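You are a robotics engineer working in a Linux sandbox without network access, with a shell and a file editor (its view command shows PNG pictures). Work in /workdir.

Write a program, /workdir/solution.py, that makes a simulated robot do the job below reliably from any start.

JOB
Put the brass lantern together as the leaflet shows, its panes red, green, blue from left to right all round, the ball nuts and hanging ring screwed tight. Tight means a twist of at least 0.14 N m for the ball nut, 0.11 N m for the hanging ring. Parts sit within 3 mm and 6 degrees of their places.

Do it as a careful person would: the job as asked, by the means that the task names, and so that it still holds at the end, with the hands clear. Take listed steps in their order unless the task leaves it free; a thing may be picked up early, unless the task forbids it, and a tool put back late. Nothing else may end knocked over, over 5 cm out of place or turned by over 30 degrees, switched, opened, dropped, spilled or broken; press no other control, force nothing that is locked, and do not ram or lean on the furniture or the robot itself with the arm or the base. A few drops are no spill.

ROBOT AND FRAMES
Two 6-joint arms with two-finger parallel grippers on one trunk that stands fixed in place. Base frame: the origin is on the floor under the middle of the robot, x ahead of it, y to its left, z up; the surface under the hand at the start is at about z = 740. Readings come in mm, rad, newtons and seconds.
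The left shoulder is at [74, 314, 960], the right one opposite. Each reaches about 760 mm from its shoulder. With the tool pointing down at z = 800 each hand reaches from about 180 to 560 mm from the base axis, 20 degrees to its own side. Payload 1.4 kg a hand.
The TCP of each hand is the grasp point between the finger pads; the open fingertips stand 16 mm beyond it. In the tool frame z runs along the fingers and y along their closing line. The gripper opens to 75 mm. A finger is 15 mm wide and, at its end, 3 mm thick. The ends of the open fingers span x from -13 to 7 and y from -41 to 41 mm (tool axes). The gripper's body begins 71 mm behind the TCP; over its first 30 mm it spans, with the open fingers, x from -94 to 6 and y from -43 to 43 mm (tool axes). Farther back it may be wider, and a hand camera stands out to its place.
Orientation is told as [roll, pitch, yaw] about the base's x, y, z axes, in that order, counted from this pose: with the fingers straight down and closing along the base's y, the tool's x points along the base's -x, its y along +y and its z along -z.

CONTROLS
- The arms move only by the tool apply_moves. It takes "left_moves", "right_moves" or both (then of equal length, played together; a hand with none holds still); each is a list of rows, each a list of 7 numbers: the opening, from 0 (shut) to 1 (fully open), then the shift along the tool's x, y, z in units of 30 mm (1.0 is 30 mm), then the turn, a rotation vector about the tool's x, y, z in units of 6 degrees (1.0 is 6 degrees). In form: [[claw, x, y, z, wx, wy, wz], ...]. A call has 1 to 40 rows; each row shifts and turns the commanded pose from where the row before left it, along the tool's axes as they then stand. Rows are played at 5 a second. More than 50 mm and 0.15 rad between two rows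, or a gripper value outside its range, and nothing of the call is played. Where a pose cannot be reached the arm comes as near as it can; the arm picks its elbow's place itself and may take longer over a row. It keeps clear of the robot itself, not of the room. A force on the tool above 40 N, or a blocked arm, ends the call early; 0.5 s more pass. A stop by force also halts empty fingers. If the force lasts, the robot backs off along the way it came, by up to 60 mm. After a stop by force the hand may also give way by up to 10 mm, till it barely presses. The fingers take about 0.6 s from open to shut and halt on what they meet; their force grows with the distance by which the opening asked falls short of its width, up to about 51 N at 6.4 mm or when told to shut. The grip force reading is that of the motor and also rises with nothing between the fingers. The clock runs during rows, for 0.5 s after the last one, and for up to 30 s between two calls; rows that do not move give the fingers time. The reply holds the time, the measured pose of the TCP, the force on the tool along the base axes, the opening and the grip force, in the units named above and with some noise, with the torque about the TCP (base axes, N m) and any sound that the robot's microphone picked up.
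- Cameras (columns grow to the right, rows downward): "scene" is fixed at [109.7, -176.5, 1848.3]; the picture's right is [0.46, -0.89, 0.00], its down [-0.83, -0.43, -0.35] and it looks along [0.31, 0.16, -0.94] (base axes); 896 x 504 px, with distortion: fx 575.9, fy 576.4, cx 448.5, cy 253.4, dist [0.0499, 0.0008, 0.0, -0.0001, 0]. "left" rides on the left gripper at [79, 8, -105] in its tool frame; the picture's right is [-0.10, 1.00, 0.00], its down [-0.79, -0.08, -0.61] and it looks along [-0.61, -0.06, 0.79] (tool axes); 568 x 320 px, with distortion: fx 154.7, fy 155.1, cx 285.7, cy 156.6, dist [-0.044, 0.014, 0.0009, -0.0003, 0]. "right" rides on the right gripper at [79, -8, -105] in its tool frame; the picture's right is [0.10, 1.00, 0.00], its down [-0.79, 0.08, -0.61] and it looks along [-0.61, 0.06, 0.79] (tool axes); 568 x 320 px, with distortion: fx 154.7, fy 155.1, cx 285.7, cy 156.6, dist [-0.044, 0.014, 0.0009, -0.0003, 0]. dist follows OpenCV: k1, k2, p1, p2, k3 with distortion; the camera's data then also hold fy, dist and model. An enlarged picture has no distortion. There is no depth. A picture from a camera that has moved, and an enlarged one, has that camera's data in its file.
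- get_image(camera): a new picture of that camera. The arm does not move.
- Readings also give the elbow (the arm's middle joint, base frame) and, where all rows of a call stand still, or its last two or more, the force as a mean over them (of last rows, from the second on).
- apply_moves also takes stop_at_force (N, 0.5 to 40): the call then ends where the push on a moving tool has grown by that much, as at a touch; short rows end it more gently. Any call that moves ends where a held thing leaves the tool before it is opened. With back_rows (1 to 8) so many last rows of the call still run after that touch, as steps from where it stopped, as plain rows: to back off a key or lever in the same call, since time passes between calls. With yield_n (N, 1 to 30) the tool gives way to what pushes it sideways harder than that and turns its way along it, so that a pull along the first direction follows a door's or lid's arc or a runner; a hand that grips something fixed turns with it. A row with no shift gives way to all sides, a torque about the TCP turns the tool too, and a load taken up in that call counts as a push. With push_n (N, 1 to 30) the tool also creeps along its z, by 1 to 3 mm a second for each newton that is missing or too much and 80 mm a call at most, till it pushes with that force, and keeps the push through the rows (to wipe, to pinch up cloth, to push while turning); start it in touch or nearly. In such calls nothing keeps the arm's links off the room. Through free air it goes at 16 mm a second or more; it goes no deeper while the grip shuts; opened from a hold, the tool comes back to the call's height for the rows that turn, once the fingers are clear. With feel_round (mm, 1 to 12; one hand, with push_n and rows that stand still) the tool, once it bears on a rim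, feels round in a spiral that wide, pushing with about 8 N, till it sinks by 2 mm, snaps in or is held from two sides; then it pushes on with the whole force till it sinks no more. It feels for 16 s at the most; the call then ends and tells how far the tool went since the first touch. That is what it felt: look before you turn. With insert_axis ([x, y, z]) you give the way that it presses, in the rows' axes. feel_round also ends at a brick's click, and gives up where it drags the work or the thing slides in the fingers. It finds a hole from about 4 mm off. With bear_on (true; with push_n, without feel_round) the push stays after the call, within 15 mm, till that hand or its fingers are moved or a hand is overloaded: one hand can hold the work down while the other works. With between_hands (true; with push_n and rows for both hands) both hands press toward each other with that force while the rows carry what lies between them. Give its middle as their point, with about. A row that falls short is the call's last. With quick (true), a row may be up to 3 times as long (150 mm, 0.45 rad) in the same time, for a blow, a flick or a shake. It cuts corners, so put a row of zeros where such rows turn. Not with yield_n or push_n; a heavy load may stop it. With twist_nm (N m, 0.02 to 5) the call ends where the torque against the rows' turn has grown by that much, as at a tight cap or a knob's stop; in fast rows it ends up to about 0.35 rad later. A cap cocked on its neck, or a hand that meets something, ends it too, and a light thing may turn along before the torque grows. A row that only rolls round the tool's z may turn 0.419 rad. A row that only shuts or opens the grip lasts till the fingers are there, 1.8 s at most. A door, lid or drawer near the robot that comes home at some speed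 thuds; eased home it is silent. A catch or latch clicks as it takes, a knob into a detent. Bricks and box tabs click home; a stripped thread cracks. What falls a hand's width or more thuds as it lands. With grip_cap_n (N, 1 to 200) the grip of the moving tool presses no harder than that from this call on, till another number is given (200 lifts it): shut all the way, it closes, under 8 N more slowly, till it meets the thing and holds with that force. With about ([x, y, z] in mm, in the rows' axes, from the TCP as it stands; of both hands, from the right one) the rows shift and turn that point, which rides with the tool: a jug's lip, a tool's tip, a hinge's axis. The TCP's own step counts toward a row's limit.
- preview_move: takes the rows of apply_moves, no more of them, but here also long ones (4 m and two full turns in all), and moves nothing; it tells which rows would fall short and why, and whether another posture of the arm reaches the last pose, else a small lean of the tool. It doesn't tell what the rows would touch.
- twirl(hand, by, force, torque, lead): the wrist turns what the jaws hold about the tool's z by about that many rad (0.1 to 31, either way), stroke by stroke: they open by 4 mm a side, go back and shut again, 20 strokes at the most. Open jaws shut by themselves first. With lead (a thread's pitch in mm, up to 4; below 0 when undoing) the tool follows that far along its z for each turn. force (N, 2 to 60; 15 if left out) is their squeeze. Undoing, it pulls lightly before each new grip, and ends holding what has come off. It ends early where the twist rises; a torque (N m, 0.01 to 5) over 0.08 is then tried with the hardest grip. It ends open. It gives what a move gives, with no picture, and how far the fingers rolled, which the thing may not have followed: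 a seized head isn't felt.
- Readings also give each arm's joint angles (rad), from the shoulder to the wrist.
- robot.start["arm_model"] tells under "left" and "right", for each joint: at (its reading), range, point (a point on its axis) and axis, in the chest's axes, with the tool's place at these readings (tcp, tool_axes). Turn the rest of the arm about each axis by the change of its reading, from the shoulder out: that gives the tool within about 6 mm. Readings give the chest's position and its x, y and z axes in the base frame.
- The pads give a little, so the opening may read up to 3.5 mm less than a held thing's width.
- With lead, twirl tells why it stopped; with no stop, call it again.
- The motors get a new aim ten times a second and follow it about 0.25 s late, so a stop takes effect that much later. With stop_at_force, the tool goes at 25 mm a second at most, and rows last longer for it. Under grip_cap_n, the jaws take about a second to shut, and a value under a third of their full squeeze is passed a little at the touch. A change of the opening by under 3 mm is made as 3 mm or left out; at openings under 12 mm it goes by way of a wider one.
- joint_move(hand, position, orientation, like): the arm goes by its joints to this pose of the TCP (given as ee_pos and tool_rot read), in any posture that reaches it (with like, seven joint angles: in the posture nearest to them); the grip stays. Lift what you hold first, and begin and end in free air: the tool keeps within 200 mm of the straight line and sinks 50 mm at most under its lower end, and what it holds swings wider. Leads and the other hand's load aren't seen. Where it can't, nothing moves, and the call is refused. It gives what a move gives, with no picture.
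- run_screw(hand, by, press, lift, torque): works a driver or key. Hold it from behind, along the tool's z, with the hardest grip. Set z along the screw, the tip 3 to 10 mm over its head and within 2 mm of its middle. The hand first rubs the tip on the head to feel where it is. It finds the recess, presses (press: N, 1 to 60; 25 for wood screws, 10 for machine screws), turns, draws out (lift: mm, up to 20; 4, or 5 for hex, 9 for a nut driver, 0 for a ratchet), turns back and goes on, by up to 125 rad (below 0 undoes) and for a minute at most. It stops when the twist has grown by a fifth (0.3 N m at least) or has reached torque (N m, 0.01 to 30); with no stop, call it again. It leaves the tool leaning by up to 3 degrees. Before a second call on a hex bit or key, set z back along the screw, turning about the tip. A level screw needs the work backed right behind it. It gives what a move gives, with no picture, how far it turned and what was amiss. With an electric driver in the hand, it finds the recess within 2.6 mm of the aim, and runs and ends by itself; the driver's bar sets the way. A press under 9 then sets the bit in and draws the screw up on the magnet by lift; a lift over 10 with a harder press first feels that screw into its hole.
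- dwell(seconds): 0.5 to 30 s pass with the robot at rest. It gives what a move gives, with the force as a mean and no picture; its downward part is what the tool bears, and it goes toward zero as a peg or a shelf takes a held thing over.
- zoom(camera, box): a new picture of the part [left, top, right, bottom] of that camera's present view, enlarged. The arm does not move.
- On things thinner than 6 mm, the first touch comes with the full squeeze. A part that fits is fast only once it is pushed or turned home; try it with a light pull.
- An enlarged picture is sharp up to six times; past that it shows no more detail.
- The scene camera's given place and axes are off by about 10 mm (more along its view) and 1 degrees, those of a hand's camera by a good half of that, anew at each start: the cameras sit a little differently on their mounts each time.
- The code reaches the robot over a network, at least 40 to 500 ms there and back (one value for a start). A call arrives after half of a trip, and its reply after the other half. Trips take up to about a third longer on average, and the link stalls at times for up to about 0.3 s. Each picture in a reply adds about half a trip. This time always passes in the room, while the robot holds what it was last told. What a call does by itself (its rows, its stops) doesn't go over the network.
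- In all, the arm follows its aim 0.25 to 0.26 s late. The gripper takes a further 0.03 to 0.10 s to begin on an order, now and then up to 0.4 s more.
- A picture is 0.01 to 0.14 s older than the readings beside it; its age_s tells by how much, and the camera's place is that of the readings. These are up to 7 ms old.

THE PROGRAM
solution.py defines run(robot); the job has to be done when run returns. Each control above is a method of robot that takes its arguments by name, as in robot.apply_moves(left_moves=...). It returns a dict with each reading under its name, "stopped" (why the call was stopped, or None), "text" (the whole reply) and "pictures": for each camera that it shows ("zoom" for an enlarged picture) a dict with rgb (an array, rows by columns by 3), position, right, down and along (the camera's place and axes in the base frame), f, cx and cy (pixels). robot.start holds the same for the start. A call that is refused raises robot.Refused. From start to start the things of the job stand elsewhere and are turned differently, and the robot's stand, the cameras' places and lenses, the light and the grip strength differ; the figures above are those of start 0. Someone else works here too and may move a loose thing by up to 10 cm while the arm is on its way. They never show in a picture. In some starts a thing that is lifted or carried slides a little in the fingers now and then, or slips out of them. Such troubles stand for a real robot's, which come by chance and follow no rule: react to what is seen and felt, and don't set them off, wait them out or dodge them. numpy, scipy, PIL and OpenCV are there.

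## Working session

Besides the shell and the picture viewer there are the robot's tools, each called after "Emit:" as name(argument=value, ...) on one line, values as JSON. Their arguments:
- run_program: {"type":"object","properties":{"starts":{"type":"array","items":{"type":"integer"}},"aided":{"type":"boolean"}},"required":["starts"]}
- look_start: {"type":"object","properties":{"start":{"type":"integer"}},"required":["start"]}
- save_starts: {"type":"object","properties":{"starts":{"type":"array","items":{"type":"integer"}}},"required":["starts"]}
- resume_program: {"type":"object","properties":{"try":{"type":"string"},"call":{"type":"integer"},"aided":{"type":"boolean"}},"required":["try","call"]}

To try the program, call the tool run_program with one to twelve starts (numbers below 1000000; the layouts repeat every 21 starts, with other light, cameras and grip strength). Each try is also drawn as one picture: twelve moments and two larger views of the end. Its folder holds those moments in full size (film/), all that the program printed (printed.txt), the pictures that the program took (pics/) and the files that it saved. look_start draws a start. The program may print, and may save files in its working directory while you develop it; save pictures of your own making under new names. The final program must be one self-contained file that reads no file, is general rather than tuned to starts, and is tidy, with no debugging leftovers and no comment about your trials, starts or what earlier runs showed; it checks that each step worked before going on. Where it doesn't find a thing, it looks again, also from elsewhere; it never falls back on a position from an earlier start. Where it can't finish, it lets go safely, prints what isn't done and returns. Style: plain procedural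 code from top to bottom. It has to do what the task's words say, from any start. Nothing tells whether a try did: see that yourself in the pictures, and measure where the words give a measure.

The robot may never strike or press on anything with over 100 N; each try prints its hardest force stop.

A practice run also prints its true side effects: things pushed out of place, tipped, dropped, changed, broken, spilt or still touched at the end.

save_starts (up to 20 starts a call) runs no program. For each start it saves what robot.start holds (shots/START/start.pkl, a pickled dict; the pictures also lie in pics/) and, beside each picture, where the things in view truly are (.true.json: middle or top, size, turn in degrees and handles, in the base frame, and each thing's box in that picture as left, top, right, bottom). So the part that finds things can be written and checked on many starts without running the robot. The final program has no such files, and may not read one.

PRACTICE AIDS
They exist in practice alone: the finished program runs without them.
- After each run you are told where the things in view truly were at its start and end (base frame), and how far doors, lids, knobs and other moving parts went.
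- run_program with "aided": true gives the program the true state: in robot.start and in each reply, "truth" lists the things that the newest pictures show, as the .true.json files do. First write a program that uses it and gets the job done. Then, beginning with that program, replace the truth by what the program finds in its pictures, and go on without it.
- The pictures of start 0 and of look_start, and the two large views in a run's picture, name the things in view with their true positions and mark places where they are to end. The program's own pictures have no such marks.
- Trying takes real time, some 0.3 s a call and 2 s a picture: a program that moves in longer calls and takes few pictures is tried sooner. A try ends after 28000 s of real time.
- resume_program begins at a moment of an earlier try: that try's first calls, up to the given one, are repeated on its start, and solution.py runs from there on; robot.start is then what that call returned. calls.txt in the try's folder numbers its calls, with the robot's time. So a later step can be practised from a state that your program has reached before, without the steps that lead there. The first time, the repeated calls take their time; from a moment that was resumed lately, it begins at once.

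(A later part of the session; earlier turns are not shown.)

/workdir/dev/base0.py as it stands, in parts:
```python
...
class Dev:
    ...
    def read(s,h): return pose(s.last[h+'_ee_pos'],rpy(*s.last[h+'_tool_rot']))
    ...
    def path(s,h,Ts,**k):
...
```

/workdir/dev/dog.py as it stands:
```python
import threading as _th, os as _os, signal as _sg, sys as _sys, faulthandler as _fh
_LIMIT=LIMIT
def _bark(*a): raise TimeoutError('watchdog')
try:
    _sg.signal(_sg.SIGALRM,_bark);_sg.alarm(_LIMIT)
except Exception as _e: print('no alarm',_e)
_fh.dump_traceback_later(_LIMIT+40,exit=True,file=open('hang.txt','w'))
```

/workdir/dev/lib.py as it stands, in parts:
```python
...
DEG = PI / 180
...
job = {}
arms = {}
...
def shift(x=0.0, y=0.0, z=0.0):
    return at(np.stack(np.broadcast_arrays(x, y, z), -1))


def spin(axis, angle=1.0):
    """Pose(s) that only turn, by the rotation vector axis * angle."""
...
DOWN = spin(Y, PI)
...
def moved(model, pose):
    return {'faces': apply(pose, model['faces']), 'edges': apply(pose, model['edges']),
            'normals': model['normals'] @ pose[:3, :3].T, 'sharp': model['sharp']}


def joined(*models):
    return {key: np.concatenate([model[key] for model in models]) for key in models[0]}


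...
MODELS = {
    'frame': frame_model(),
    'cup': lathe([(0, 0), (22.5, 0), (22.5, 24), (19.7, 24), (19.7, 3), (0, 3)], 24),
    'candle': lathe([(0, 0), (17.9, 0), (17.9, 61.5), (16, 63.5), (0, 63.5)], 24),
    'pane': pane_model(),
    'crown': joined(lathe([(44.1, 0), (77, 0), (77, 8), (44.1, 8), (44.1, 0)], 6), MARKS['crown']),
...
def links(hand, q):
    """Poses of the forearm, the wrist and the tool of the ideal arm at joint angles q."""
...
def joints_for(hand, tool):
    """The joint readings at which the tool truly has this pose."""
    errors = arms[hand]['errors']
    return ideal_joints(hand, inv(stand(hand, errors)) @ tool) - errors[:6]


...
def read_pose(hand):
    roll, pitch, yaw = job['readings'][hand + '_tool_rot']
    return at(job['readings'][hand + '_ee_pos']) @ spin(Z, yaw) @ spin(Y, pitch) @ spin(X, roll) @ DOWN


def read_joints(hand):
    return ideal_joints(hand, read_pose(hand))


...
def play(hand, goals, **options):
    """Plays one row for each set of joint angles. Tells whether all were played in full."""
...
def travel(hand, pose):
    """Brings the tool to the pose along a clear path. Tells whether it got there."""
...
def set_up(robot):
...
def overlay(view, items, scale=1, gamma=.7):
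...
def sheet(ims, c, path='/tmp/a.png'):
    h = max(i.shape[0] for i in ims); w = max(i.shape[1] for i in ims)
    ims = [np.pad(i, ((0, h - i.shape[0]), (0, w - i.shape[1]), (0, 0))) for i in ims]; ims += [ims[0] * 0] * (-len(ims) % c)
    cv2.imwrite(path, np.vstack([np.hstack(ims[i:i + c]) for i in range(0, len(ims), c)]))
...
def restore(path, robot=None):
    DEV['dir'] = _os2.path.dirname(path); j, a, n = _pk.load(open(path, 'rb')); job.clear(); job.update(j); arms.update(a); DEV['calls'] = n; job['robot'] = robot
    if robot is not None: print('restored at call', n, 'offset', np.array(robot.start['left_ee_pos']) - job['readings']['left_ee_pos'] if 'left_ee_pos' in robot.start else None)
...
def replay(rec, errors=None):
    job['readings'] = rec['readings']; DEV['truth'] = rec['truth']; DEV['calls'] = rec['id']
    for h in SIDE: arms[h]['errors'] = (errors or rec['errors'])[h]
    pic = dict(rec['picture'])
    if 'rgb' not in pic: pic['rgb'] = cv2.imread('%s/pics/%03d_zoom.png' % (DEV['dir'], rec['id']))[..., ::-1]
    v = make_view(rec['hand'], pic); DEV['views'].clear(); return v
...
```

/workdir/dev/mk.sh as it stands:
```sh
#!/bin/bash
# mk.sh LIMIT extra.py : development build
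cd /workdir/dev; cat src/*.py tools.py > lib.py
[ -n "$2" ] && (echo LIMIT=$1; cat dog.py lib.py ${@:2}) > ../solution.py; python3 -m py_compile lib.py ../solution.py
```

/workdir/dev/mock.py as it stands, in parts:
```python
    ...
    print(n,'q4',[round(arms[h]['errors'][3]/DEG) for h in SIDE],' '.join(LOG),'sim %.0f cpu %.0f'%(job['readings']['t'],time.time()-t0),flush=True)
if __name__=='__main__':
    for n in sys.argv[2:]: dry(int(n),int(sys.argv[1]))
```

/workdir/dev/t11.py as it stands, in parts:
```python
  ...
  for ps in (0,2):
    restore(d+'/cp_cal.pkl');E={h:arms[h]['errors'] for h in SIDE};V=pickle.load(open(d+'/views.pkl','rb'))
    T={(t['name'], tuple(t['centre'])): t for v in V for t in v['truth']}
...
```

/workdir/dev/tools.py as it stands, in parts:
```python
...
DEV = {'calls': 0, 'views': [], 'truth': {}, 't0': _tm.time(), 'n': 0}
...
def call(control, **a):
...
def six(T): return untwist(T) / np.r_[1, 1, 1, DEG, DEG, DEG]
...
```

```bash
cd /workdir; for s in 0 2; do echo "== $s"; grep -v "^  File\|^    \S\|^    ~\|^Trace" runs/010_start$s/printed.txt | cut -c1-170; done
```

```text
== 0
[75 149s r171 c23] grasp right frame True gap 24.1 sc [0.58 0.58] moved [ 0.6 -1.6  0.3  0.2 -0.1 -0.1] pitch 41
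[89 180s r204 c25] failed: sight_frame right from follow_frame
[93 187s r211 c26] pulled [-249.    0.    0.] [356.1  -5.7 740. ] tilt 0.0 yaw 78.7
[102 201s r222 c27] grasp right frame True gap 24.1 sc [0.63 0.63] moved [ 2.1  0.6 -0.6  0.3  0.   0. ] pitch 52
[108 216s r237 c28] pulled [-71.   0.   0.] [303.3 -10.6 740. ] tilt 0.0 yaw 68.6
[116 231s r249 c29] grasp left frame True gap 24.1 sc [0.68 0.68] moved [-0.4 -2.6  0.1  0.4  0.2 -0.1] pitch 17
[122 244s r263 c30] pulled [-18. 171.   0.] [316.3 155.1 740. ] tilt 0.0 yaw 46.7
[130 260s r279 c31] grasp left frame True gap 24.1 sc [0.64 0.64] moved [-3.5 -0.8 -0.3  0.2 -0.1 -0.7] pitch 40
[136 270s r290 c32] pulled [-31.   5.   0.] [292.9 166.9 740. ] tilt 0.0 yaw 63.4
[154 311s r328 c37] checkpoint ready
left [-0.37  0.46 -0.08  0.08  0.8  -1.45] [ 0.68 -0.85 -1.43] [1.55 3.11 0.4 ]
right [-0.26 -0.14  0.81 -2.45 -2.28 -0.53] [-0.68  0.85  1.31] [ 1.44  1.93 -0.87]
[154 311s r328 c37] checkpoint 1cup
[157 315s r331 c37] located cup [ 480.  -116.   749.3] tilt 0.7 yaw 3.7 sc 0.62
[166 326s r339 c37] grasp right cup True gap 44.6 sc [0.57 0.6 ] moved [-0.1  1.8  0.7 -0.5 -0.4  0. ] pitch 27
[179 344s r370 c38] steer cup 138 grip change [ 0.5  0.3 -2.   0.3  0.5 -0. ] 
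       172 [-3.4  0.9 -2.6 -0.3  1.   0.1] [0.68 0.6 ] frame [ 1.7  1.1  1.6  0.2  0.1 -0. ]
       175 [ 0.2  1.9 -0.4  0.1  0.2  0.1] [0.68 0.59] frame [ 3.2  0.8  1.4  0.3  0.1 -0.1]
       178 [-0.   0.3 -0.3  0.2 -0.1  0. ] [0.68 0.6 ] frame [ 3.   0.5  1.8  0.3  0.1 -0.1]
[200 365s r422 c39] steer cup 60 grip change [ 0.1 -0.   0.4  1.5  0.8  0. ] 
       181 [ 2.  -0.3  3.  -0.3 -1.   0. ] [0.63 0.57] frame [ 2.3  0.5  1.3  0.2  0.2 -0.2]
       184 [-1.3  0.5 -1.6  1.6  1.6 -0. ] [0.64 0.56] frame [ 2.6  0.3  1.6  0.2  0.2 -0.1]
       187 [ 1.4 -1.5  0.7  0.4 -0.6 -0.2] [0.64 0.57] frame [ 1.5  0.9  1.3  0.2  0.1 -0.1]
       190 [-1.2  0.1 -0.7 -0.4  0.6 -0.2] [0.64 0.57] frame [1.  1.  1.4 0.2 0.1 0. ]
       193 [ 0.1  1.4  1.1 -1.1 -1.9  0.3] [0.64 0.58] frame [ 2.4  0.1  1.2  0.2  0.1 -0.1]
       196 [ 0.5 -0.4 -2.3  1.1  1.4  0.1] [0.63 0.58] frame [ 2.3  0.3  1.8  0.3  0.1 -0.1]
       199 [-0.3 -0.6  1.1  0.5  0.3 -0.2] [0.64 0.56] frame [ 1.5  0.7  1.5  0.2  0.1 -0.1]
[218 384s r474 c40] steer cup 11 grip change [ 8.6 -2.2 -1.3 -2.   0.3  0. ] FAILED
       202 [18.7 -1.4 13.2  1.1 -2.8  0.5] [0.64 0.52] frame [ 1.5 -0.9  0.3  0.   0.3 -0.2]
       205 [22.2 -4.3 12.4 -1.2 -4.6  0.6] [0.63 0.54] frame [-1.4 -3.1 -1.9 -0.5  0.5 -0.2]
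       208 [22.9 -4.8 12.3 -1.1 -5.   0.6] [0.64 0.56] frame [-2.9 -4.7 -3.  -0.8  0.7 -0.7]
       211 [19.1 -8.1  8.6 -3.2 -4.7  1.5] [0.46 0.44] frame [-1.2 -2.9  0.8 -0.9  0.6 -2.2]
       214 [16.9 -3.1 -0.1 -1.1 -2.6 -1.9] [0.45 0.53] frame [-0.5  0.7 -1.  -0.1  0.6 -2.3]
       217 [ 1.4  4.6 -0.6  4.5 -2.1 -0.2] [0.24 0.38] frame [ 0.4  0.9 -1.4 -0.7  0.7 -2.3]
[218 384s r474 c40] failed: set_in right from install
[218 384s r474 c40] end
                                                                  ~~~~~~~~^^^^^^^^^^^^
RuntimeError: the cup could not be set in
== 2
[59 139s r151 c21] grasp right frame True gap 24.0 sc [0.58 0.58] moved [-0.1 -1.6  1.   0.   0.  -0.2] pitch 40
[73 165s r187 c22] failed: sight_frame right from follow_frame
[77 172s r194 c23] pulled [-243.    0.    0.] [ 354.1 -106.   740. ] tilt 0.0 yaw 66.7
[85 190s r207 c24] grasp right frame True gap 24.2 sc [0.66 0.66] moved [-0.9  0.4  0.9  0.6  0.2 -0. ] pitch 18
[91 202s r219 c25] pulled [-69.   0.   0.] [ 298.9 -103.3  740. ] tilt 0.0 yaw 73.3
[100 220s r233 c26] grasp left frame True gap 24.0 sc [0.66 0.66] moved [-1.4 -2.2 -0.3  0.2  0.1 -0.1] pitch 29
[106 240s r255 c27] pulled [-14. 263.   0.] [330.3 142.1 740. ] tilt 0.0 yaw 61.8
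[115 258s r269 c28] grasp right frame True gap 24.0 sc [0.66 0.67] moved [-2.7  0.8  2.1  0.4 -0.  -0.7] pitch 24
[121 272s r285 c29] pulled [-45.  18.   0.] [294.3 154.5 740. ] tilt 0.0 yaw 72.1
[139 321s r327 c34] checkpoint ready
left [-0.93  0.73  0.16  4.2  -1.35 -0.73] [ 9.56  1.73 -4.34] [ 2.97 -2.77  2.98]
right [ 0.57  0.22  0.21 -2.62 -0.72 -0.35] [-9.56 -1.73  1.22] [ 2.51 -4.44  7.36]
[139 321s r327 c34] checkpoint 1pane
[142 329s r333 c34] located pane [531.9 271.4 745.7] tilt 0.5 yaw 91.5 sc 0.57
[151 343s r343 c34] grasp left pane True gap 4.2 sc [0.69 0.64] moved [-4.4  1.8  0.2 -0.3 -0.  -1.2] pitch 11
[164 366s r388 c35] steer pane 116 grip change [ 1.5 -0.5  2.7  0.5 -0.2  0.1] 
       157 [ 3.1 -3.3  4.8 -0.   0.1  0.4] [0.68 0.69] frame [ 1.5 -0.  -1.   0.   0.1 -0. ]
       160 [ 0.9  1.2  0.9  0.1 -0.4  0. ] [0.68 0.68] frame [ 1.7  0.1 -1.1  0.1  0.1  0. ]
       163 [-0.4 -0.2 -0.5  0.2  0.2 -0. ] [0.68 0.68] frame [ 0.8 -0.6 -0.8  0.1  0.1 -0.1]
[166 373s r404 c35] lower True held back 1.8 F [0.4, 0.2, 3.3]
[170 377s r415 c35] SEATED pane [-0.2 -0.2  0.1 -0.  -0.5 -0.1] [0.68 0.63]
[171 382s r421 c35] checkpoint 2pane
[174 386s r427 c36] located pane [450.1 268.9 745.1] tilt 1.0 yaw 91.0 sc 0.57
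[182 399s r448 c36] grasp left pane True gap 4.5 sc [0.71 0.64] moved [-0.1  2.4  1.3 -1.  -0.5 -0.8] pitch 12
[205 438s r549 c37] steer pane 116 grip change [-4.8  1.1  1.2  0.5  2.7 -0.6] 
       189 [-3.2 -1.1  1.4  0.2  1.9 -1.1] [0.69 0.65] frame [ 1.1  0.  -0.8  0.1  0.1  0.1]
       192 [-1.7 -0.7  1.1 -0.1  0.1 -0. ] [0.7  0.66] frame [ 1.3 -0.1 -0.9  0.1  0.1  0.1]
       195 [ 0.1 -1.   0.3 -0.2 -0.3 -0.1] [0.7  0.66] frame [ 1.1 -0.2 -0.7  0.1  0.1  0. ]
       198 [-0.4  2.3  1.1  0.3  0.1  0.4] [0.7  0.65] frame [ 0.8 -0.7 -0.8  0.1  0.1 -0.1]
       201 [ 0.1 -1.5  0.1 -0.3  0.2  0.1] [0.69 0.66] frame [ 1.3 -0.2 -0.8  0.1  0.  -0. ]
       204 [-0.8  0.  -0.8  0.   0.5 -0.3] [0.7  0.66] frame [ 1.3  0.3 -0.5  0.1  0.   0.1]
[207 447s r570 c37] wiggled; held back 4.1
[208 448s r572 c37] lower False held back -0.2 F [-2.1, 1.5, -2.1]
[230 474s r638 c39] steer pane 116 grip change [-0.6 -0.2 -0.9  0.   2.1  0.2] 
       210 [-3.5  0.6 -0.5 -0.1  0.9  0.3] [0.69 0.66] frame [ 0.8 -0.6 -1.   0.1  0.1 -0. ]
       213 [-1.5 -0.1 -1.4  0.   0.7  0.3] [0.69 0.67] frame [ 0.7 -1.  -0.7 -0.1  0.  -0.1]
       216 [ 3.7 -1.2  0.1  0.1  0.1 -0.5] [0.7  0.68] frame [ 1.4  0.  -0.9  0.1 -0.   0.1]
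       219 [ 1.   1.4  2.   0.5 -0.1 -0.6] [0.69 0.65] frame [ 1.4  0.2 -0.9  0.   0.   0. ]
       222 [ 0.5 -0.8 -3.5 -0.   0.9  0.1] [0.69 0.66] frame [ 1.1  0.1 -0.6  0.1  0.2  0. ]
       225 [-4.3  0.2 -1.  -0.4  1.2  0.7] [0.69 0.66] frame [ 1.2  0.1 -0.8  0.   0.   0.1]
       228 [ 0.8 -0.7  1.6 -0.1 -0.6 -0.5] [0.69 0.68] frame [ 1.1 -0.3 -0.9  0.   0.1  0. ]
   ! apply_moves stopped in row 12 (left hand): the force on the tool passed its limit at 40 N (the readings are from after the stop); the commanded pose is now the measu
[232 479s r646 c39] failed: glide left from lower
[232 479s r646 c39] lower True held back 0.0 F [-2.0, 1.3, 9.4]
   ! apply_moves None ['left hand out of reach, approached as far as the arm can: row 13 (row 13: joint 4 at its end (1 is at the shoulder); short by 6.0 mm and 0.0 rad)'
[234 484s r653 c39] failed: glide left from let_go
[236 484s r655 c39] NOT SEATED pane [-2.8  2.5  3.4  0.8  2.  -4.1] [0.68 0.55]
[237 489s r660 c39] failed: set_in left from install
   ~ heard: thud
[302 591s r818 c45] end
               ~~~~~~~~~^^
                                                                  ~~~~~~~~^^^^^^^^^^^^
RuntimeError: not found: pane
```

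```bash
cd /workdir; for s in 5 3; do echo "== $s"; grep -v "^  File\|^    \S\|^    ~\|^Trace\|^left_\|^right_" runs/010_start$s/printed.txt | cut -c1-170 | head -$((s==5?48:8)); done
```

```text
== 5
[58 118s r136 c21] grasp right frame True gap 24.4 sc [0.64 0.65] moved [ 0.4 -0.6  0.2  0.2 -0.   0.1] pitch 29
[64 134s r158 c22] pulled [-241.    0.    0.] [368.  -32.3 740. ] tilt 0.0 yaw 28.8
[72 145s r171 c23] grasp right frame True gap 24.4 sc [0.64 0.64] moved [-2.8 -1.6 -0.6  0.2  0.  -0.3] pitch 52
[78 158s r185 c24] pulled [-83.   0.   0.] [322. -46. 740.] tilt 0.0 yaw -3.3
[86 172s r197 c25] grasp left frame True gap 24.1 sc [0.7 0.7] moved [-0.3 -0.3 -0.3 -0.   0.3 -0. ] pitch 12
   ! apply_moves stopped in row 13 (left hand): the held thing left the tool; the commanded pose is now the measured one []
[87 175s r200 c25] failed: glide left from pull_frame
[92 182s r206 c26] pulled [-37. 206.   0.] [334.7   2.1 740. ] tilt 0.0 yaw -30.5
[100 196s r217 c27] grasp left frame True gap 24.1 sc [0.66 0.66] moved [-2.5 -1.5 -0.8 -0.2  0.3 -0.5] pitch 40
[106 208s r229 c28] pulled [-50. 158.   0.] [287.5 164.2 740. ] tilt 0.0 yaw -27.8
[124 251s r270 c33] checkpoint ready
left [ 0.15  0.62  0.24 -0.19  0.76  1.79] [-3.78  0.41 -0.65] [ 0.21 -3.45 -2.69]
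right [-0.47  0.23  0.39  1.44 -0.79  2.08] [ 3.78 -0.41 -0.34] [-3.86  0.08 -6.23]
[124 251s r270 c33] checkpoint 1crown
[127 257s r276 c33] located crown [ 488.  -437.1  756.3] tilt 0.1 yaw 26.4 sc 0.68
[134 266s r284 c33] grasp right crown True gap 28.1 sc [0.7 0.7] moved [ 0.1  0.   0.1 -0.   0.2 -0. ] pitch 0
[147 286s r310 c33] steer crown 21 grip change [ 0.5  0.2  1.2 -0.  -0.2 -0.1] 
       140 [-0.4  3.2 -1.3  0.1  0.6 -0.1] [0.68 0.69] frame [ 0.1  0.   1.3  0.2  0.  -0.2]
       143 [ 0.9  0.7  2.4 -0.2  0.1  0.4] [0.68 0.69] frame [ 1.  -0.5  1.   0.2 -0.1 -0.3]
       146 [-0.   0.7 -1.   0.   0.1 -0.2] [0.68 0.69] frame [ 1.  -0.3  1.3  0.2 -0.  -0.3]
[149 290s r313 c34] lower True held back 2.1 F [3.4, 5.9, 4.2]
[153 292s r317 c34] SEATED crown [-0.2 -0.2  0.7  0.1 -0.2 -0.4] [0.68 0.67]
[154 295s r319 c34] checkpoint 2nut
[157 302s r324 c34] located nut [391.7 409.3 752.3] tilt 76.1 yaw 13.3 sc 0.65
[164 312s r334 c35] grasp left nut True gap 21.1 sc [0.64 0.68] moved [-0.2 -1.4 -1.2 -0.2  0.1 -0. ] pitch 19
[171 326s r351 c35] put down True [315.3 457.7 742.7] tilt 9.0 yaw 90.0
[174 330s r355 c35] located nut [313.  449.2 759.7] tilt 107.8 yaw -114.1 sc 0.41
[177 334s r361 c36] grasp left nut False gap 38.9 sc [0.41 0.26] moved [  5.4  -0.3   1.1   1.6 -14.7  -4. ] pitch 33
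[177 334s r361 c36] failed: stand_up left from install
[180 337s r365 c36] located nut [313.3 460.9 745.8] tilt 2.3 yaw -3.5 sc 0.62
[186 348s r378 c36] grasp left nut True gap 20.5 sc [0.61 0.63] moved [ 1.   1.3 -0.2 -0.1  0.2 -0. ] pitch 2
[196 363s r420 c37] steer nut 13 grip change [ 1.2 -0.4 -3.7  0.6  1.9 -0. ] 
       192 [-1.3  0.4 -0.8  0.3  1.9  0.1] [0.66 0.6 ] frame [ 0.7  0.3 -0.2  0.1  0.   0.2]
       195 [-0.1 -0.7  1.2  0.3 -0.  -0.1] [0.66 0.61] frame [ 0.6  0.1 -0.6  0.1 -0.1  0.1]
   ! twirl the arm has no room for the strokes []
[198 391s r477 c37] twirl: t: 390.8
chest position: [-0.0, -0.1, 960.1]
chest axes: [[1.0, 0.0, 0.0], [0.0, 1.0, 0.0], [0.0, 0.0, 1.0]]
fingers rolled: 1.623
strokes: 5
stopped: the arm has no room for the strokes
[202 393s r485 c37] NOT SEATED nut [ 0.4  0.6  5.5  0.5 -0.2  0.3] [0.7  0.57]
[203 397s r490 c37] failed: set_in left from install
[232 432s r556 c40] failed: take_viewpoint left from locate
[232 432s r556 c40] failed: take_viewpoint left from locate
[232 432s r556 c40] end
                                              ~~~~~~~~~~~~^^^^^^^^^^^^^^^^^^^^^^^^^^^^^^^^^^^^^^^^^
                                                                  ~~~~~~~~^^^^^^^^^^^^
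== 3
[57 128s r148 c22] grasp right frame True gap 24.1 sc [0.68 0.69] moved [ 0.9 -1.4  0.4  0.2 -0.1  0.1] pitch 29
[71 154s r181 c23] failed: sight_frame right from follow_frame
[75 160s r187 c24] pulled [-234.    0.    0.] [379.1 -55.9 740. ] tilt 0.0 yaw 69.3
[82 174s r198 c25] grasp right frame True gap 24.1 sc [0.69 0.69] moved [-1.2  1.3 -0.1  0.2  0.   0.1] pitch 23
[88 187s r212 c26] pulled [-94.   0.   0.] [320.6 -71.9 740. ] tilt 0.0 yaw 39.6
[97 204s r225 c27] grasp left frame True gap 24.1 sc [0.65 0.65] moved [-2.7  1.7 -0.7  0.1  0.1 -0.3] pitch 46
[103 223s r246 c28] pulled [-36. 232.   0.] [282.8 167.1 740. ] tilt 0.0 yaw 39.5
[121 264s r286 c32] checkpoint ready
```

View /workdir/runs/010_start0/film.png

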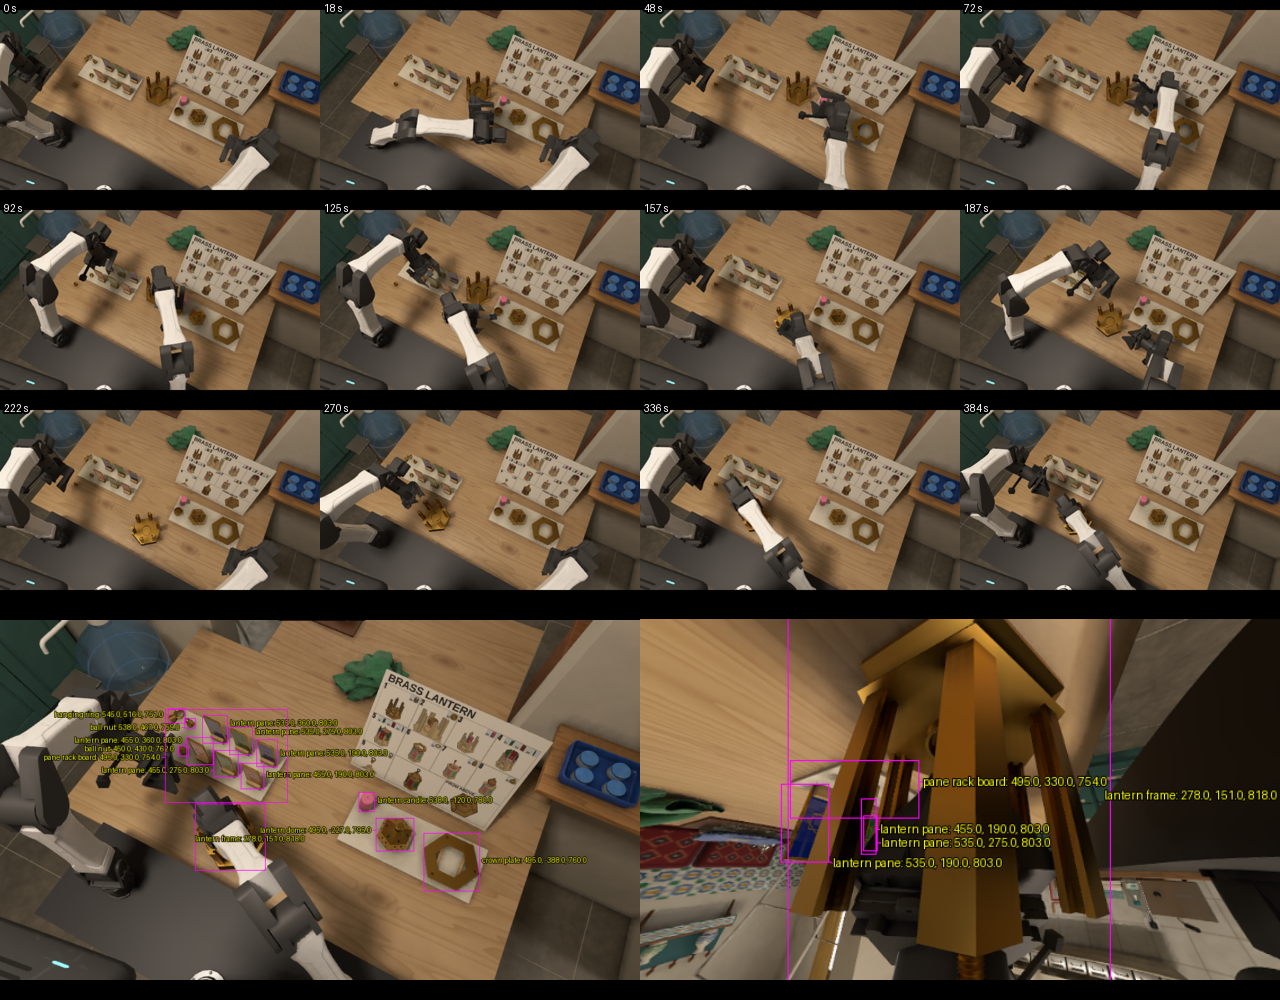

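```bash
cd /workdir/dev; cat > t15.py <<'E'
from lib import *
import pickle
for s in (0,2,5):
    L=pickle.load(open(f'../runs/010_start{s}/lag.pkl','rb')); print('start',s)
    pc=None
    for h,c,q in L:
        print(h[0],'cmd step',np.degrees(c-pc).round(2) if pc is not None else '',' act step',np.degrees(q-pq).round(2) if pc is not None else '',' lag',np.degrees(q-c).round(2)); pc,pq=c,q
E
python3 t15.py
```

```text
start 0
r cmd step   act step   lag [ 0.09  0.29 -0.07  0.36  0.1   0.1 ]
r cmd step [-0.23 -0.38  0.36 -0.99 -0.33  0.07]  act step [-0.21 -0.15  0.07 -0.84 -0.37  0.07]  lag [ 0.12  0.52 -0.36  0.5   0.07  0.11]
r cmd step [-0.18 -0.3   0.48 -0.35  0.05 -0.1 ]  act step [-0.19 -0.57  0.97 -0.69 -0.06 -0.02]  lag [ 0.1   0.25  0.13  0.16 -0.04  0.19]
r cmd step [ -0.03   2.23  14.36 -15.62  -0.3    0.13]  act step [ -0.01   2.04  14.55 -15.9   -0.3    0.09]  lag [ 0.13  0.06  0.33 -0.12 -0.04  0.16]
r cmd step [ 0.58 -1.47  2.66 -2.78  1.64 -0.16]  act step [ 0.63 -1.25  2.11 -2.34  1.87 -0.06]  lag [ 0.17  0.27 -0.22  0.32  0.18  0.26]
r cmd step [ 0.33  0.32 -0.57  0.84  0.42 -0.08]  act step [ 0.38  0.25 -0.29  0.62  0.46  0.14]  lag [0.22 0.2  0.07 0.1  0.23 0.48]
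r cmd step [-0.21 -0.41  0.74 -0.97 -0.57 -0.18]  act step [-0.23 -0.55  0.83 -0.98 -0.63 -0.36]  lag [0.2  0.05 0.15 0.08 0.17 0.3 ]
r cmd step [-0.59  2.13 -4.06  3.87 -1.13  0.22]  act step [-0.62  2.17 -3.76  3.48 -1.17  0.06]  lag [ 0.18  0.09  0.45 -0.31  0.12  0.15]
r cmd step [ 0.51 -1.73  2.92 -2.55  1.25  0.09]  act step [ 0.49 -1.78  2.85 -2.43  1.23  0.29]  lag [ 0.17  0.04  0.38 -0.19  0.1   0.36]
r cmd step [ 0.73  3.16  8.25 -8.54  1.49  0.47]  act step [  0.71   2.67   7.02 -14.49   2.41  -1.24]  lag [ 0.15 -0.45 -0.84 -6.14  1.01 -1.35]
r cmd step [ 0.12  0.17  0.86  3.6  -0.74  1.22]  act step [ 0.19 -0.13  0.58 -0.4   0.7   0.51]  lag [  0.22  -0.75  -1.12 -10.13   2.46  -2.05]
r cmd step [ 0.21  0.34  0.36  1.07 -0.73  1.24]  act step [ 0.01 -0.09  0.79 -0.49  0.21  0.36]  lag [  0.02  -1.18  -0.69 -11.7    3.39  -2.94]
r cmd step [-0.13  0.49 -0.82  0.17 -2.31  2.92]  act step [-0.59  0.84 -0.9   2.03 -1.93  4.44]  lag [-0.44 -0.84 -0.78 -9.83  3.77 -1.42]
r cmd step [-0.27 -1.52  1.68 -0.6  -2.08 -1.36]  act step [ 0.15 -1.2   2.1   1.02 -2.78 -0.25]  lag [-0.02 -0.51 -0.36 -8.21  3.06 -0.32]
start 2
l cmd step   act step   lag [-0.16 -0.13  0.14  0.29  0.16 -0.38]
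l cmd step [-0.13  0.94  0.03 -1.01 -0.17 -0.49]  act step [-0.07  1.31 -0.55 -0.59 -0.26 -0.3 ]  lag [-0.09  0.24 -0.44  0.71  0.08 -0.19]
l cmd step [ 0.06 -0.33  0.58 -0.43  0.37 -0.03]  act step [ 0.17 -0.59  0.95 -0.73  0.37 -0.04]  lag [ 0.02 -0.03 -0.07  0.41  0.08 -0.2 ]
l cmd step [  -7.68    3.39   -5.06    6.82  -20.56 -127.07]  act step [  -7.71    3.12   -4.71    6.68  -20.5  -126.97]  lag [-0.02 -0.3   0.29  0.26  0.13 -0.1 ]
l cmd step [-1.18  0.13  0.15 -0.44 -1.93 -0.03]  act step [-1.23  0.1   0.21 -0.33 -1.84 -0.18]  lag [-0.07 -0.33  0.35  0.38  0.22 -0.25]
l cmd step [ 0.22 -0.03  0.29 -0.47 -0.06  0.25]  act step [-0.02  0.08  0.1  -0.08 -0.38 -0.01]  lag [-0.3  -0.23  0.16  0.77 -0.09 -0.52]
l cmd step [ 0.27 -0.03  0.1  -0.31  0.39  0.32]  act step [ 0.4   0.13 -0.45 -0.24  0.72  0.87]  lag [-0.16 -0.07 -0.39  0.83  0.24  0.03]
l cmd step [-0.   -0.06  0.3   0.14 -0.19 -0.38]  act step [ 0.06 -0.11  0.57  0.06 -0.32 -0.32]  lag [-0.1  -0.13 -0.12  0.75  0.11  0.09]
l cmd step [-0.16 -0.11  0.17 -0.33 -0.11 -0.21]  act step [-0.28 -0.14  0.21 -0.26 -0.23 -0.61]  lag [-0.22 -0.16 -0.08  0.82 -0.02 -0.3 ]
l cmd step [-0.08 -0.39  0.37 -0.21 -0.84 -0.37]  act step [-0.03 -0.4   0.61 -0.59 -0.58 -0.12]  lag [-0.18 -0.16  0.16  0.44  0.25 -0.05]
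l cmd step [-0.32  0.02 -0.35  0.38 -0.69 -0.61]  act step [-0.23 -0.27 -0.06  0.28 -0.68 -0.56]  lag [-0.09 -0.46  0.45  0.34  0.26  0.01]
l cmd step [-0.79  0.28 -0.29  0.23 -0.12 -0.32]  act step [-1.03  0.31 -0.69  0.51 -0.19 -0.62]  lag [-0.33 -0.43  0.06  0.62  0.2  -0.29]
l cmd step [-0.14  0.26  0.14 -0.02  0.01  0.52]  act step [-0.06  0.45  0.17  0.07 -0.11  0.49]  lag [-0.25 -0.23  0.08  0.72  0.09 -0.33]
l cmd step [-0.88  0.03 -0.79  0.83 -0.91 -0.99]  act step [-0.97 -0.07 -0.58  0.59 -0.87 -0.98]  lag [-0.35 -0.33  0.29  0.47  0.13 -0.33]
l cmd step [-0.21 -0.55  0.48 -0.24 -1.14 -0.93]  act step [-0.04 -0.38  0.41 -0.06 -1.   -1.07]  lag [-0.18 -0.16  0.21  0.66  0.27 -0.47]
l cmd step [ 0.41  0.04  0.28 -0.55  0.68  0.93]  act step [ 0.35 -0.1   0.36 -0.69  0.39  1.32]  lag [-0.24 -0.3   0.29  0.52 -0.01 -0.09]
start 5
r cmd step   act step   lag [ 0.28 -0.14  0.18  0.3   0.5   0.3 ]
r cmd step [-0.41 -0.04 -0.07 -0.41 -0.24 -0.51]  act step [-0.36  0.18 -0.93  0.23 -0.06 -0.6 ]  lag [ 0.33  0.08 -0.68  0.94  0.67  0.22]
r cmd step [-0.16 -0.3   1.1  -0.81 -0.2   0.21]  act step [-0.03 -0.19  1.06 -0.74 -0.09  0.37]  lag [ 0.46  0.18 -0.72  1.02  0.78  0.38]
l cmd step [-28.   -23.06  34.83  -9.56  -0.98 -98.34]  act step [-28.7  -23.27  35.34 -10.38  -1.95 -98.87]  lag [-0.24 -0.03 -0.22  0.2  -0.19 -0.15]
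l cmd step [-0.05 -1.74  1.97 -2.16 -0.21 -0.11]  act step [ 0.19 -1.73  1.78 -1.93 -0.04  0.03]  lag [-0.   -0.01 -0.4   0.42 -0.01 -0.02]
```

```bash
cd /workdir/dev; cat > v1.py <<'E'
"""v1.py RUNDIR scale cols ids... : overlays of the fits that used these views"""
from lib import *
import pickle,sys
def load(d):
    import glob,os
    restore(sorted(glob.glob(d+'/cp_*.pkl'),key=os.path.getmtime)[-1])
    return {r['id']:r for r in pickle.load(open(d+'/views.pkl','rb'))},pickle.load(open(d+'/fits.pkl','rb'))
def models(f): return [joined(MODELS['frame'],*[moved(MODELS[k],s) for k,s in f['seats']]) if k=='lantern' else MODELS[k] for k in f['kinds']]
if __name__=='__main__':
    R,F=load('../runs/'+sys.argv[1]); ims=[]
    for i in sys.argv[4:]:
        raw=i.endswith('r'); i=int(i.rstrip('r')); v=replay(R[i]); f=[f for f in F if i in f['ids']]
        im=overlay(v,[] if raw or not f else list(zip(models(f[-1]),f[-1]['after'])),float(sys.argv[2])); cv2.putText(im,str(i),(5,20),0,.6,(0,255,255),2); ims.append(im)
    sheet(ims,int(sys.argv[3]))
E
rm -f /tmp/a.png; python3 v1.py 010_start2 1 3 163 164 228 229 235r 236r 235 236 189
```

```text
[ WARN:0@0.383] global loadsave.cpp:275 findDecoder imread_('../runs/010_start2/pics/163_zoom.png'): can't open/read file: check file path/integrity
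Traceback (most recent call last):
  File "/workdir/dev/v1.py", line 12, in <module>
    raw=i.endswith('r'); i=int(i.rstrip('r')); v=replay(R[i]); f=[f for f in F if i in f['ids']]
                                                 ~~~~~~^^^^^^
  File "/workdir/dev/lib.py", line 1576, in replay
    if 'rgb' not in pic: pic['rgb'] = cv2.imread('%s/pics/%03d_zoom.png' % (DEV['dir'], rec['id']))[..., ::-1]
                                      ~~~~~~~~~~~~~~~~~~~~~~~~~~~~~~~~~~~~~~~~~~~~~~~~~~~~~~~~~~~~~^^^^^^^^^^^
TypeError: 'NoneType' object is not subscriptable
```

View /tmp/a.png

```text
The path /tmp/a.png does not exist. Please provide a valid path.
```

```bash
cd /workdir; ls runs/010_start2/pics | grep png | tr '\n' ' '; echo; grep -c zoom runs/010_start2/calls.txt; ls pics | head
```

```text
000_left.png 000_right.png 000_scene.png 002_zoom.png 005_zoom.png 008_zoom.png 011_zoom.png 013_zoom.png 016_zoom.png 018_zoom.png 021_zoom.png 025_zoom.png 028_zoom.png 031_zoom.png 033_zoom.png 036_zoom.png 038_zoom.png 041_zoom.png 045_zoom.png 047_zoom.png 050_zoom.png 052_zoom.png 055_zoom.png 057_zoom.png 059_zoom.png 062_zoom.png 064_zoom.png 069_zoom.png 083_zoom.png 085_zoom.png 087_zoom.png 089_zoom.png 092_zoom.png 094_zoom.png 096_zoom.png 101_zoom.png 113_zoom.png 118_zoom.png 131_zoom.png 136_zoom.png 148_zoom.png 152_zoom.png 154_zoom.png 156_zoom.png 159_zoom.png 162_zoom.png 164_zoom.png 167_zoom.png 169_zoom.png 173_zoom.png 176_zoom.png 189_zoom.png 190_zoom.png 192_zoom.png 193_zoom.png 195_zoom.png 196_zoom.png 202_zoom.png 203_zoom.png 207_zoom.png 210_zoom.png 224_zoom.png 225_zoom.png 227_zoom.png 228_zoom.png 230_zoom.png 231_zoom.png 233_zoom.png 234_zoom.png 236_zoom.png 237_zoom.png 240_zoom.png 241_zoom.png 246_zoom.png 247_zoom.png 249_zoom.png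 250_zoom.png 252_zoom.png 253_zoom.png 255_zoom.png 256_zoom.png 259_zoom.png 260_zoom.png 262_zoom.png 263_zoom.png 265_zoom.png 266_zoom.png 272_zoom.png 273_zoom.png 278_zoom.png 280_zoom.png 282_zoom.png 284_zoom.png 286_zoom.png 288_zoom.png 290_zoom.png 293_zoom.png 295_zoom.png 297_zoom.png 299_zoom.png 301_zoom.png 303_zoom.png 305_zoom.png 307_zoom.png 310_zoom.png 312_zoom.png 314_zoom.png 316_zoom.png 318_zoom.png 320_zoom.png 322_zoom.png 324_zoom.png 326_zoom.png 328_zoom.png 331_zoom.png 333_zoom.png 335_zoom.png 337_zoom.png 339_zoom.png 341_zoom.png 343_zoom.png 
118
```

```bash
cd /workdir/dev; python3 - <<'E'
s=open('tools.py').read()
s=s.replace("""cv2.imread('%s/pics/%03d_zoom.png' % (DEV['dir'], rec['id']))[..., ::-1]""","""cv2.imread(rec['file'])[..., ::-1]""")
open('tools.py','w').write(s)
s=open('v1.py').read()
s=s.replace("""    return {r['id']:r for r in pickle.load(open(d+'/views.pkl','rb'))},""","""    V=pickle.load(open(d+'/views.pkl','rb')); P=sorted(glob.glob(d+'/pics/*_zoom.png'),key=lambda f:int(os.path.basename(f).split('_')[0]))
    for r,f in zip(V[::-1],P[::-1]): r['file']=f
    return {r['id']:r for r in V},""")
open('v1.py','w').write(s)
E
bash mk.sh; rm -f /tmp/a.png; python3 v1.py 010_start2 1 3 163 164 189 228 229 190 235r 236r 236
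```

```text
(no output)
```

View /tmp/a.png

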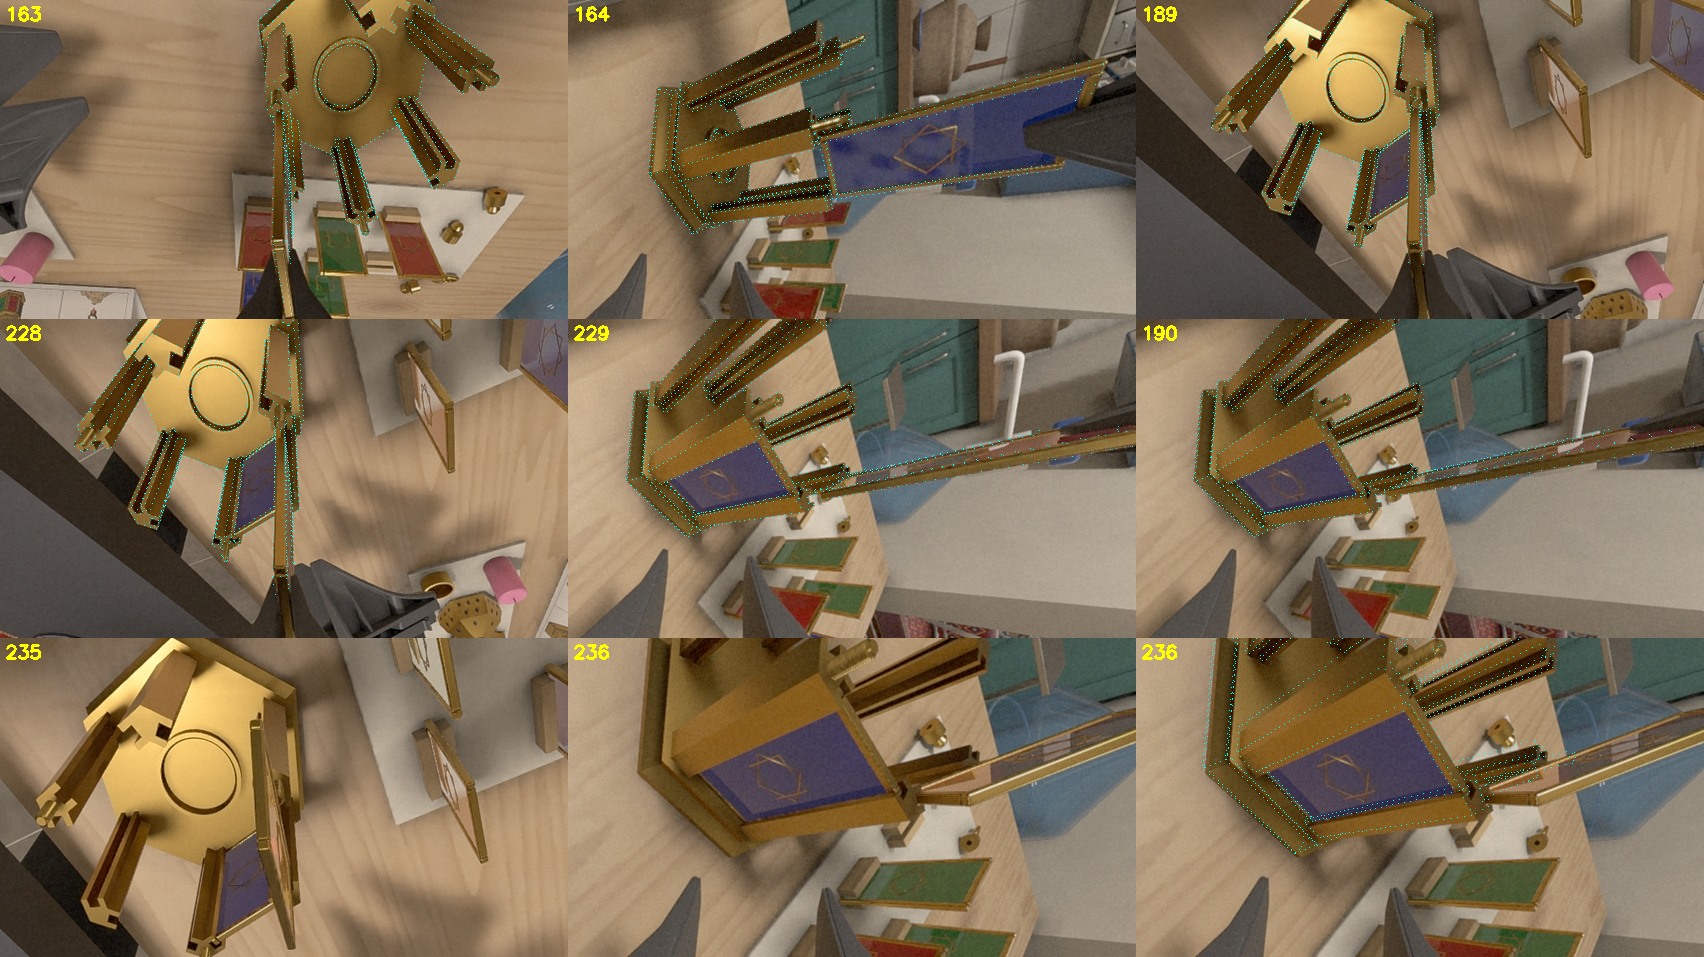

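```bash
cd /workdir/dev; cat > e7.py <<'E'
def run(robot):
    set_up(robot); job['room'] = []; hand = 'left'; rnd = np.random.default_rng(1)
    base = shift(320, 200, 980) @ spin(Z, -0.5) @ DOWN
    travel(hand, base); q0 = joints_for(hand, base)
    up = (joints_for(hand, shift(z=1) @ base) - q0)
    band = np.array([.25, .35, .45, .45, .3, .3]) * DEG
    def S0(q):
        a = q + 6 * up + (0.005, 0, 0, 0, 0.012, 0.012); return [a, a, (a + q) / 2, q, q, q]
    def S1(q):
        d = np.array([.8, -1.2, -2.0, 2.0, 1, 1]) * DEG; return [q + d * s for s in (.5, 1, 1, .75, .52, .35, .22, .12, .05, 0, 0, 0)]
    def S2(q):
        return [q + band * s * np.array([1, 1, -1, 1, 1, 1]) for s in (2, 2, -1.8, -1.8, 1.5, 1.5, -1.2, -1.2, .9, .9, -.6, -.6, .3, .3, 0, 0)]
    def S3(q): return [q, q, q]
    def S4(q):
        return [q + band * s * np.array([1, 1, -1, 1, 1, 1]) for s in (2.5, -2.5, 2.2, -2, 1.7, -1.4, 1.1, -.8, .5, -.3, 0, 0)]
    for name, S in (('S0', S0), ('S1', S1), ('S2', S2), ('S3', S3), ('S4', S4)):
        L, P, F = [], [], []
        for k in range(14):
            q = q0 + rnd.normal(size=6) * 0.3 * DEG
            play(hand, S(q)); L.append(read_joints(hand) - q); P.append(six(inv(links(hand, q)[2]) @ read_pose(hand))); F.append(job['readings']['left_wrist_force'])
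        L = np.degrees(L[1:]); print(name, 'lag', L.mean(0), 'sd', L.std(0), 'tcp sd', np.std(P[1:], 0), 'F sd', np.std(F, 0))
    q = arms[hand]['goal']; r0 = read_joints(hand)
    print('ramp')
    for k in list(range(0, 10)) + list(range(10, -10, -1)):
        play(hand, [q + k * 0.15 * DEG * np.array([1, 1, -1, 1, 1, 1])]); print(k, np.degrees(read_joints(hand) - r0), job['readings']['left_wrist_force'], job['readings']['left_moment'])
    call('dwell', seconds=3); print(np.degrees(read_joints(hand) - r0))
E
bash mk.sh 500 e7.py
```

```text
(no output)
```

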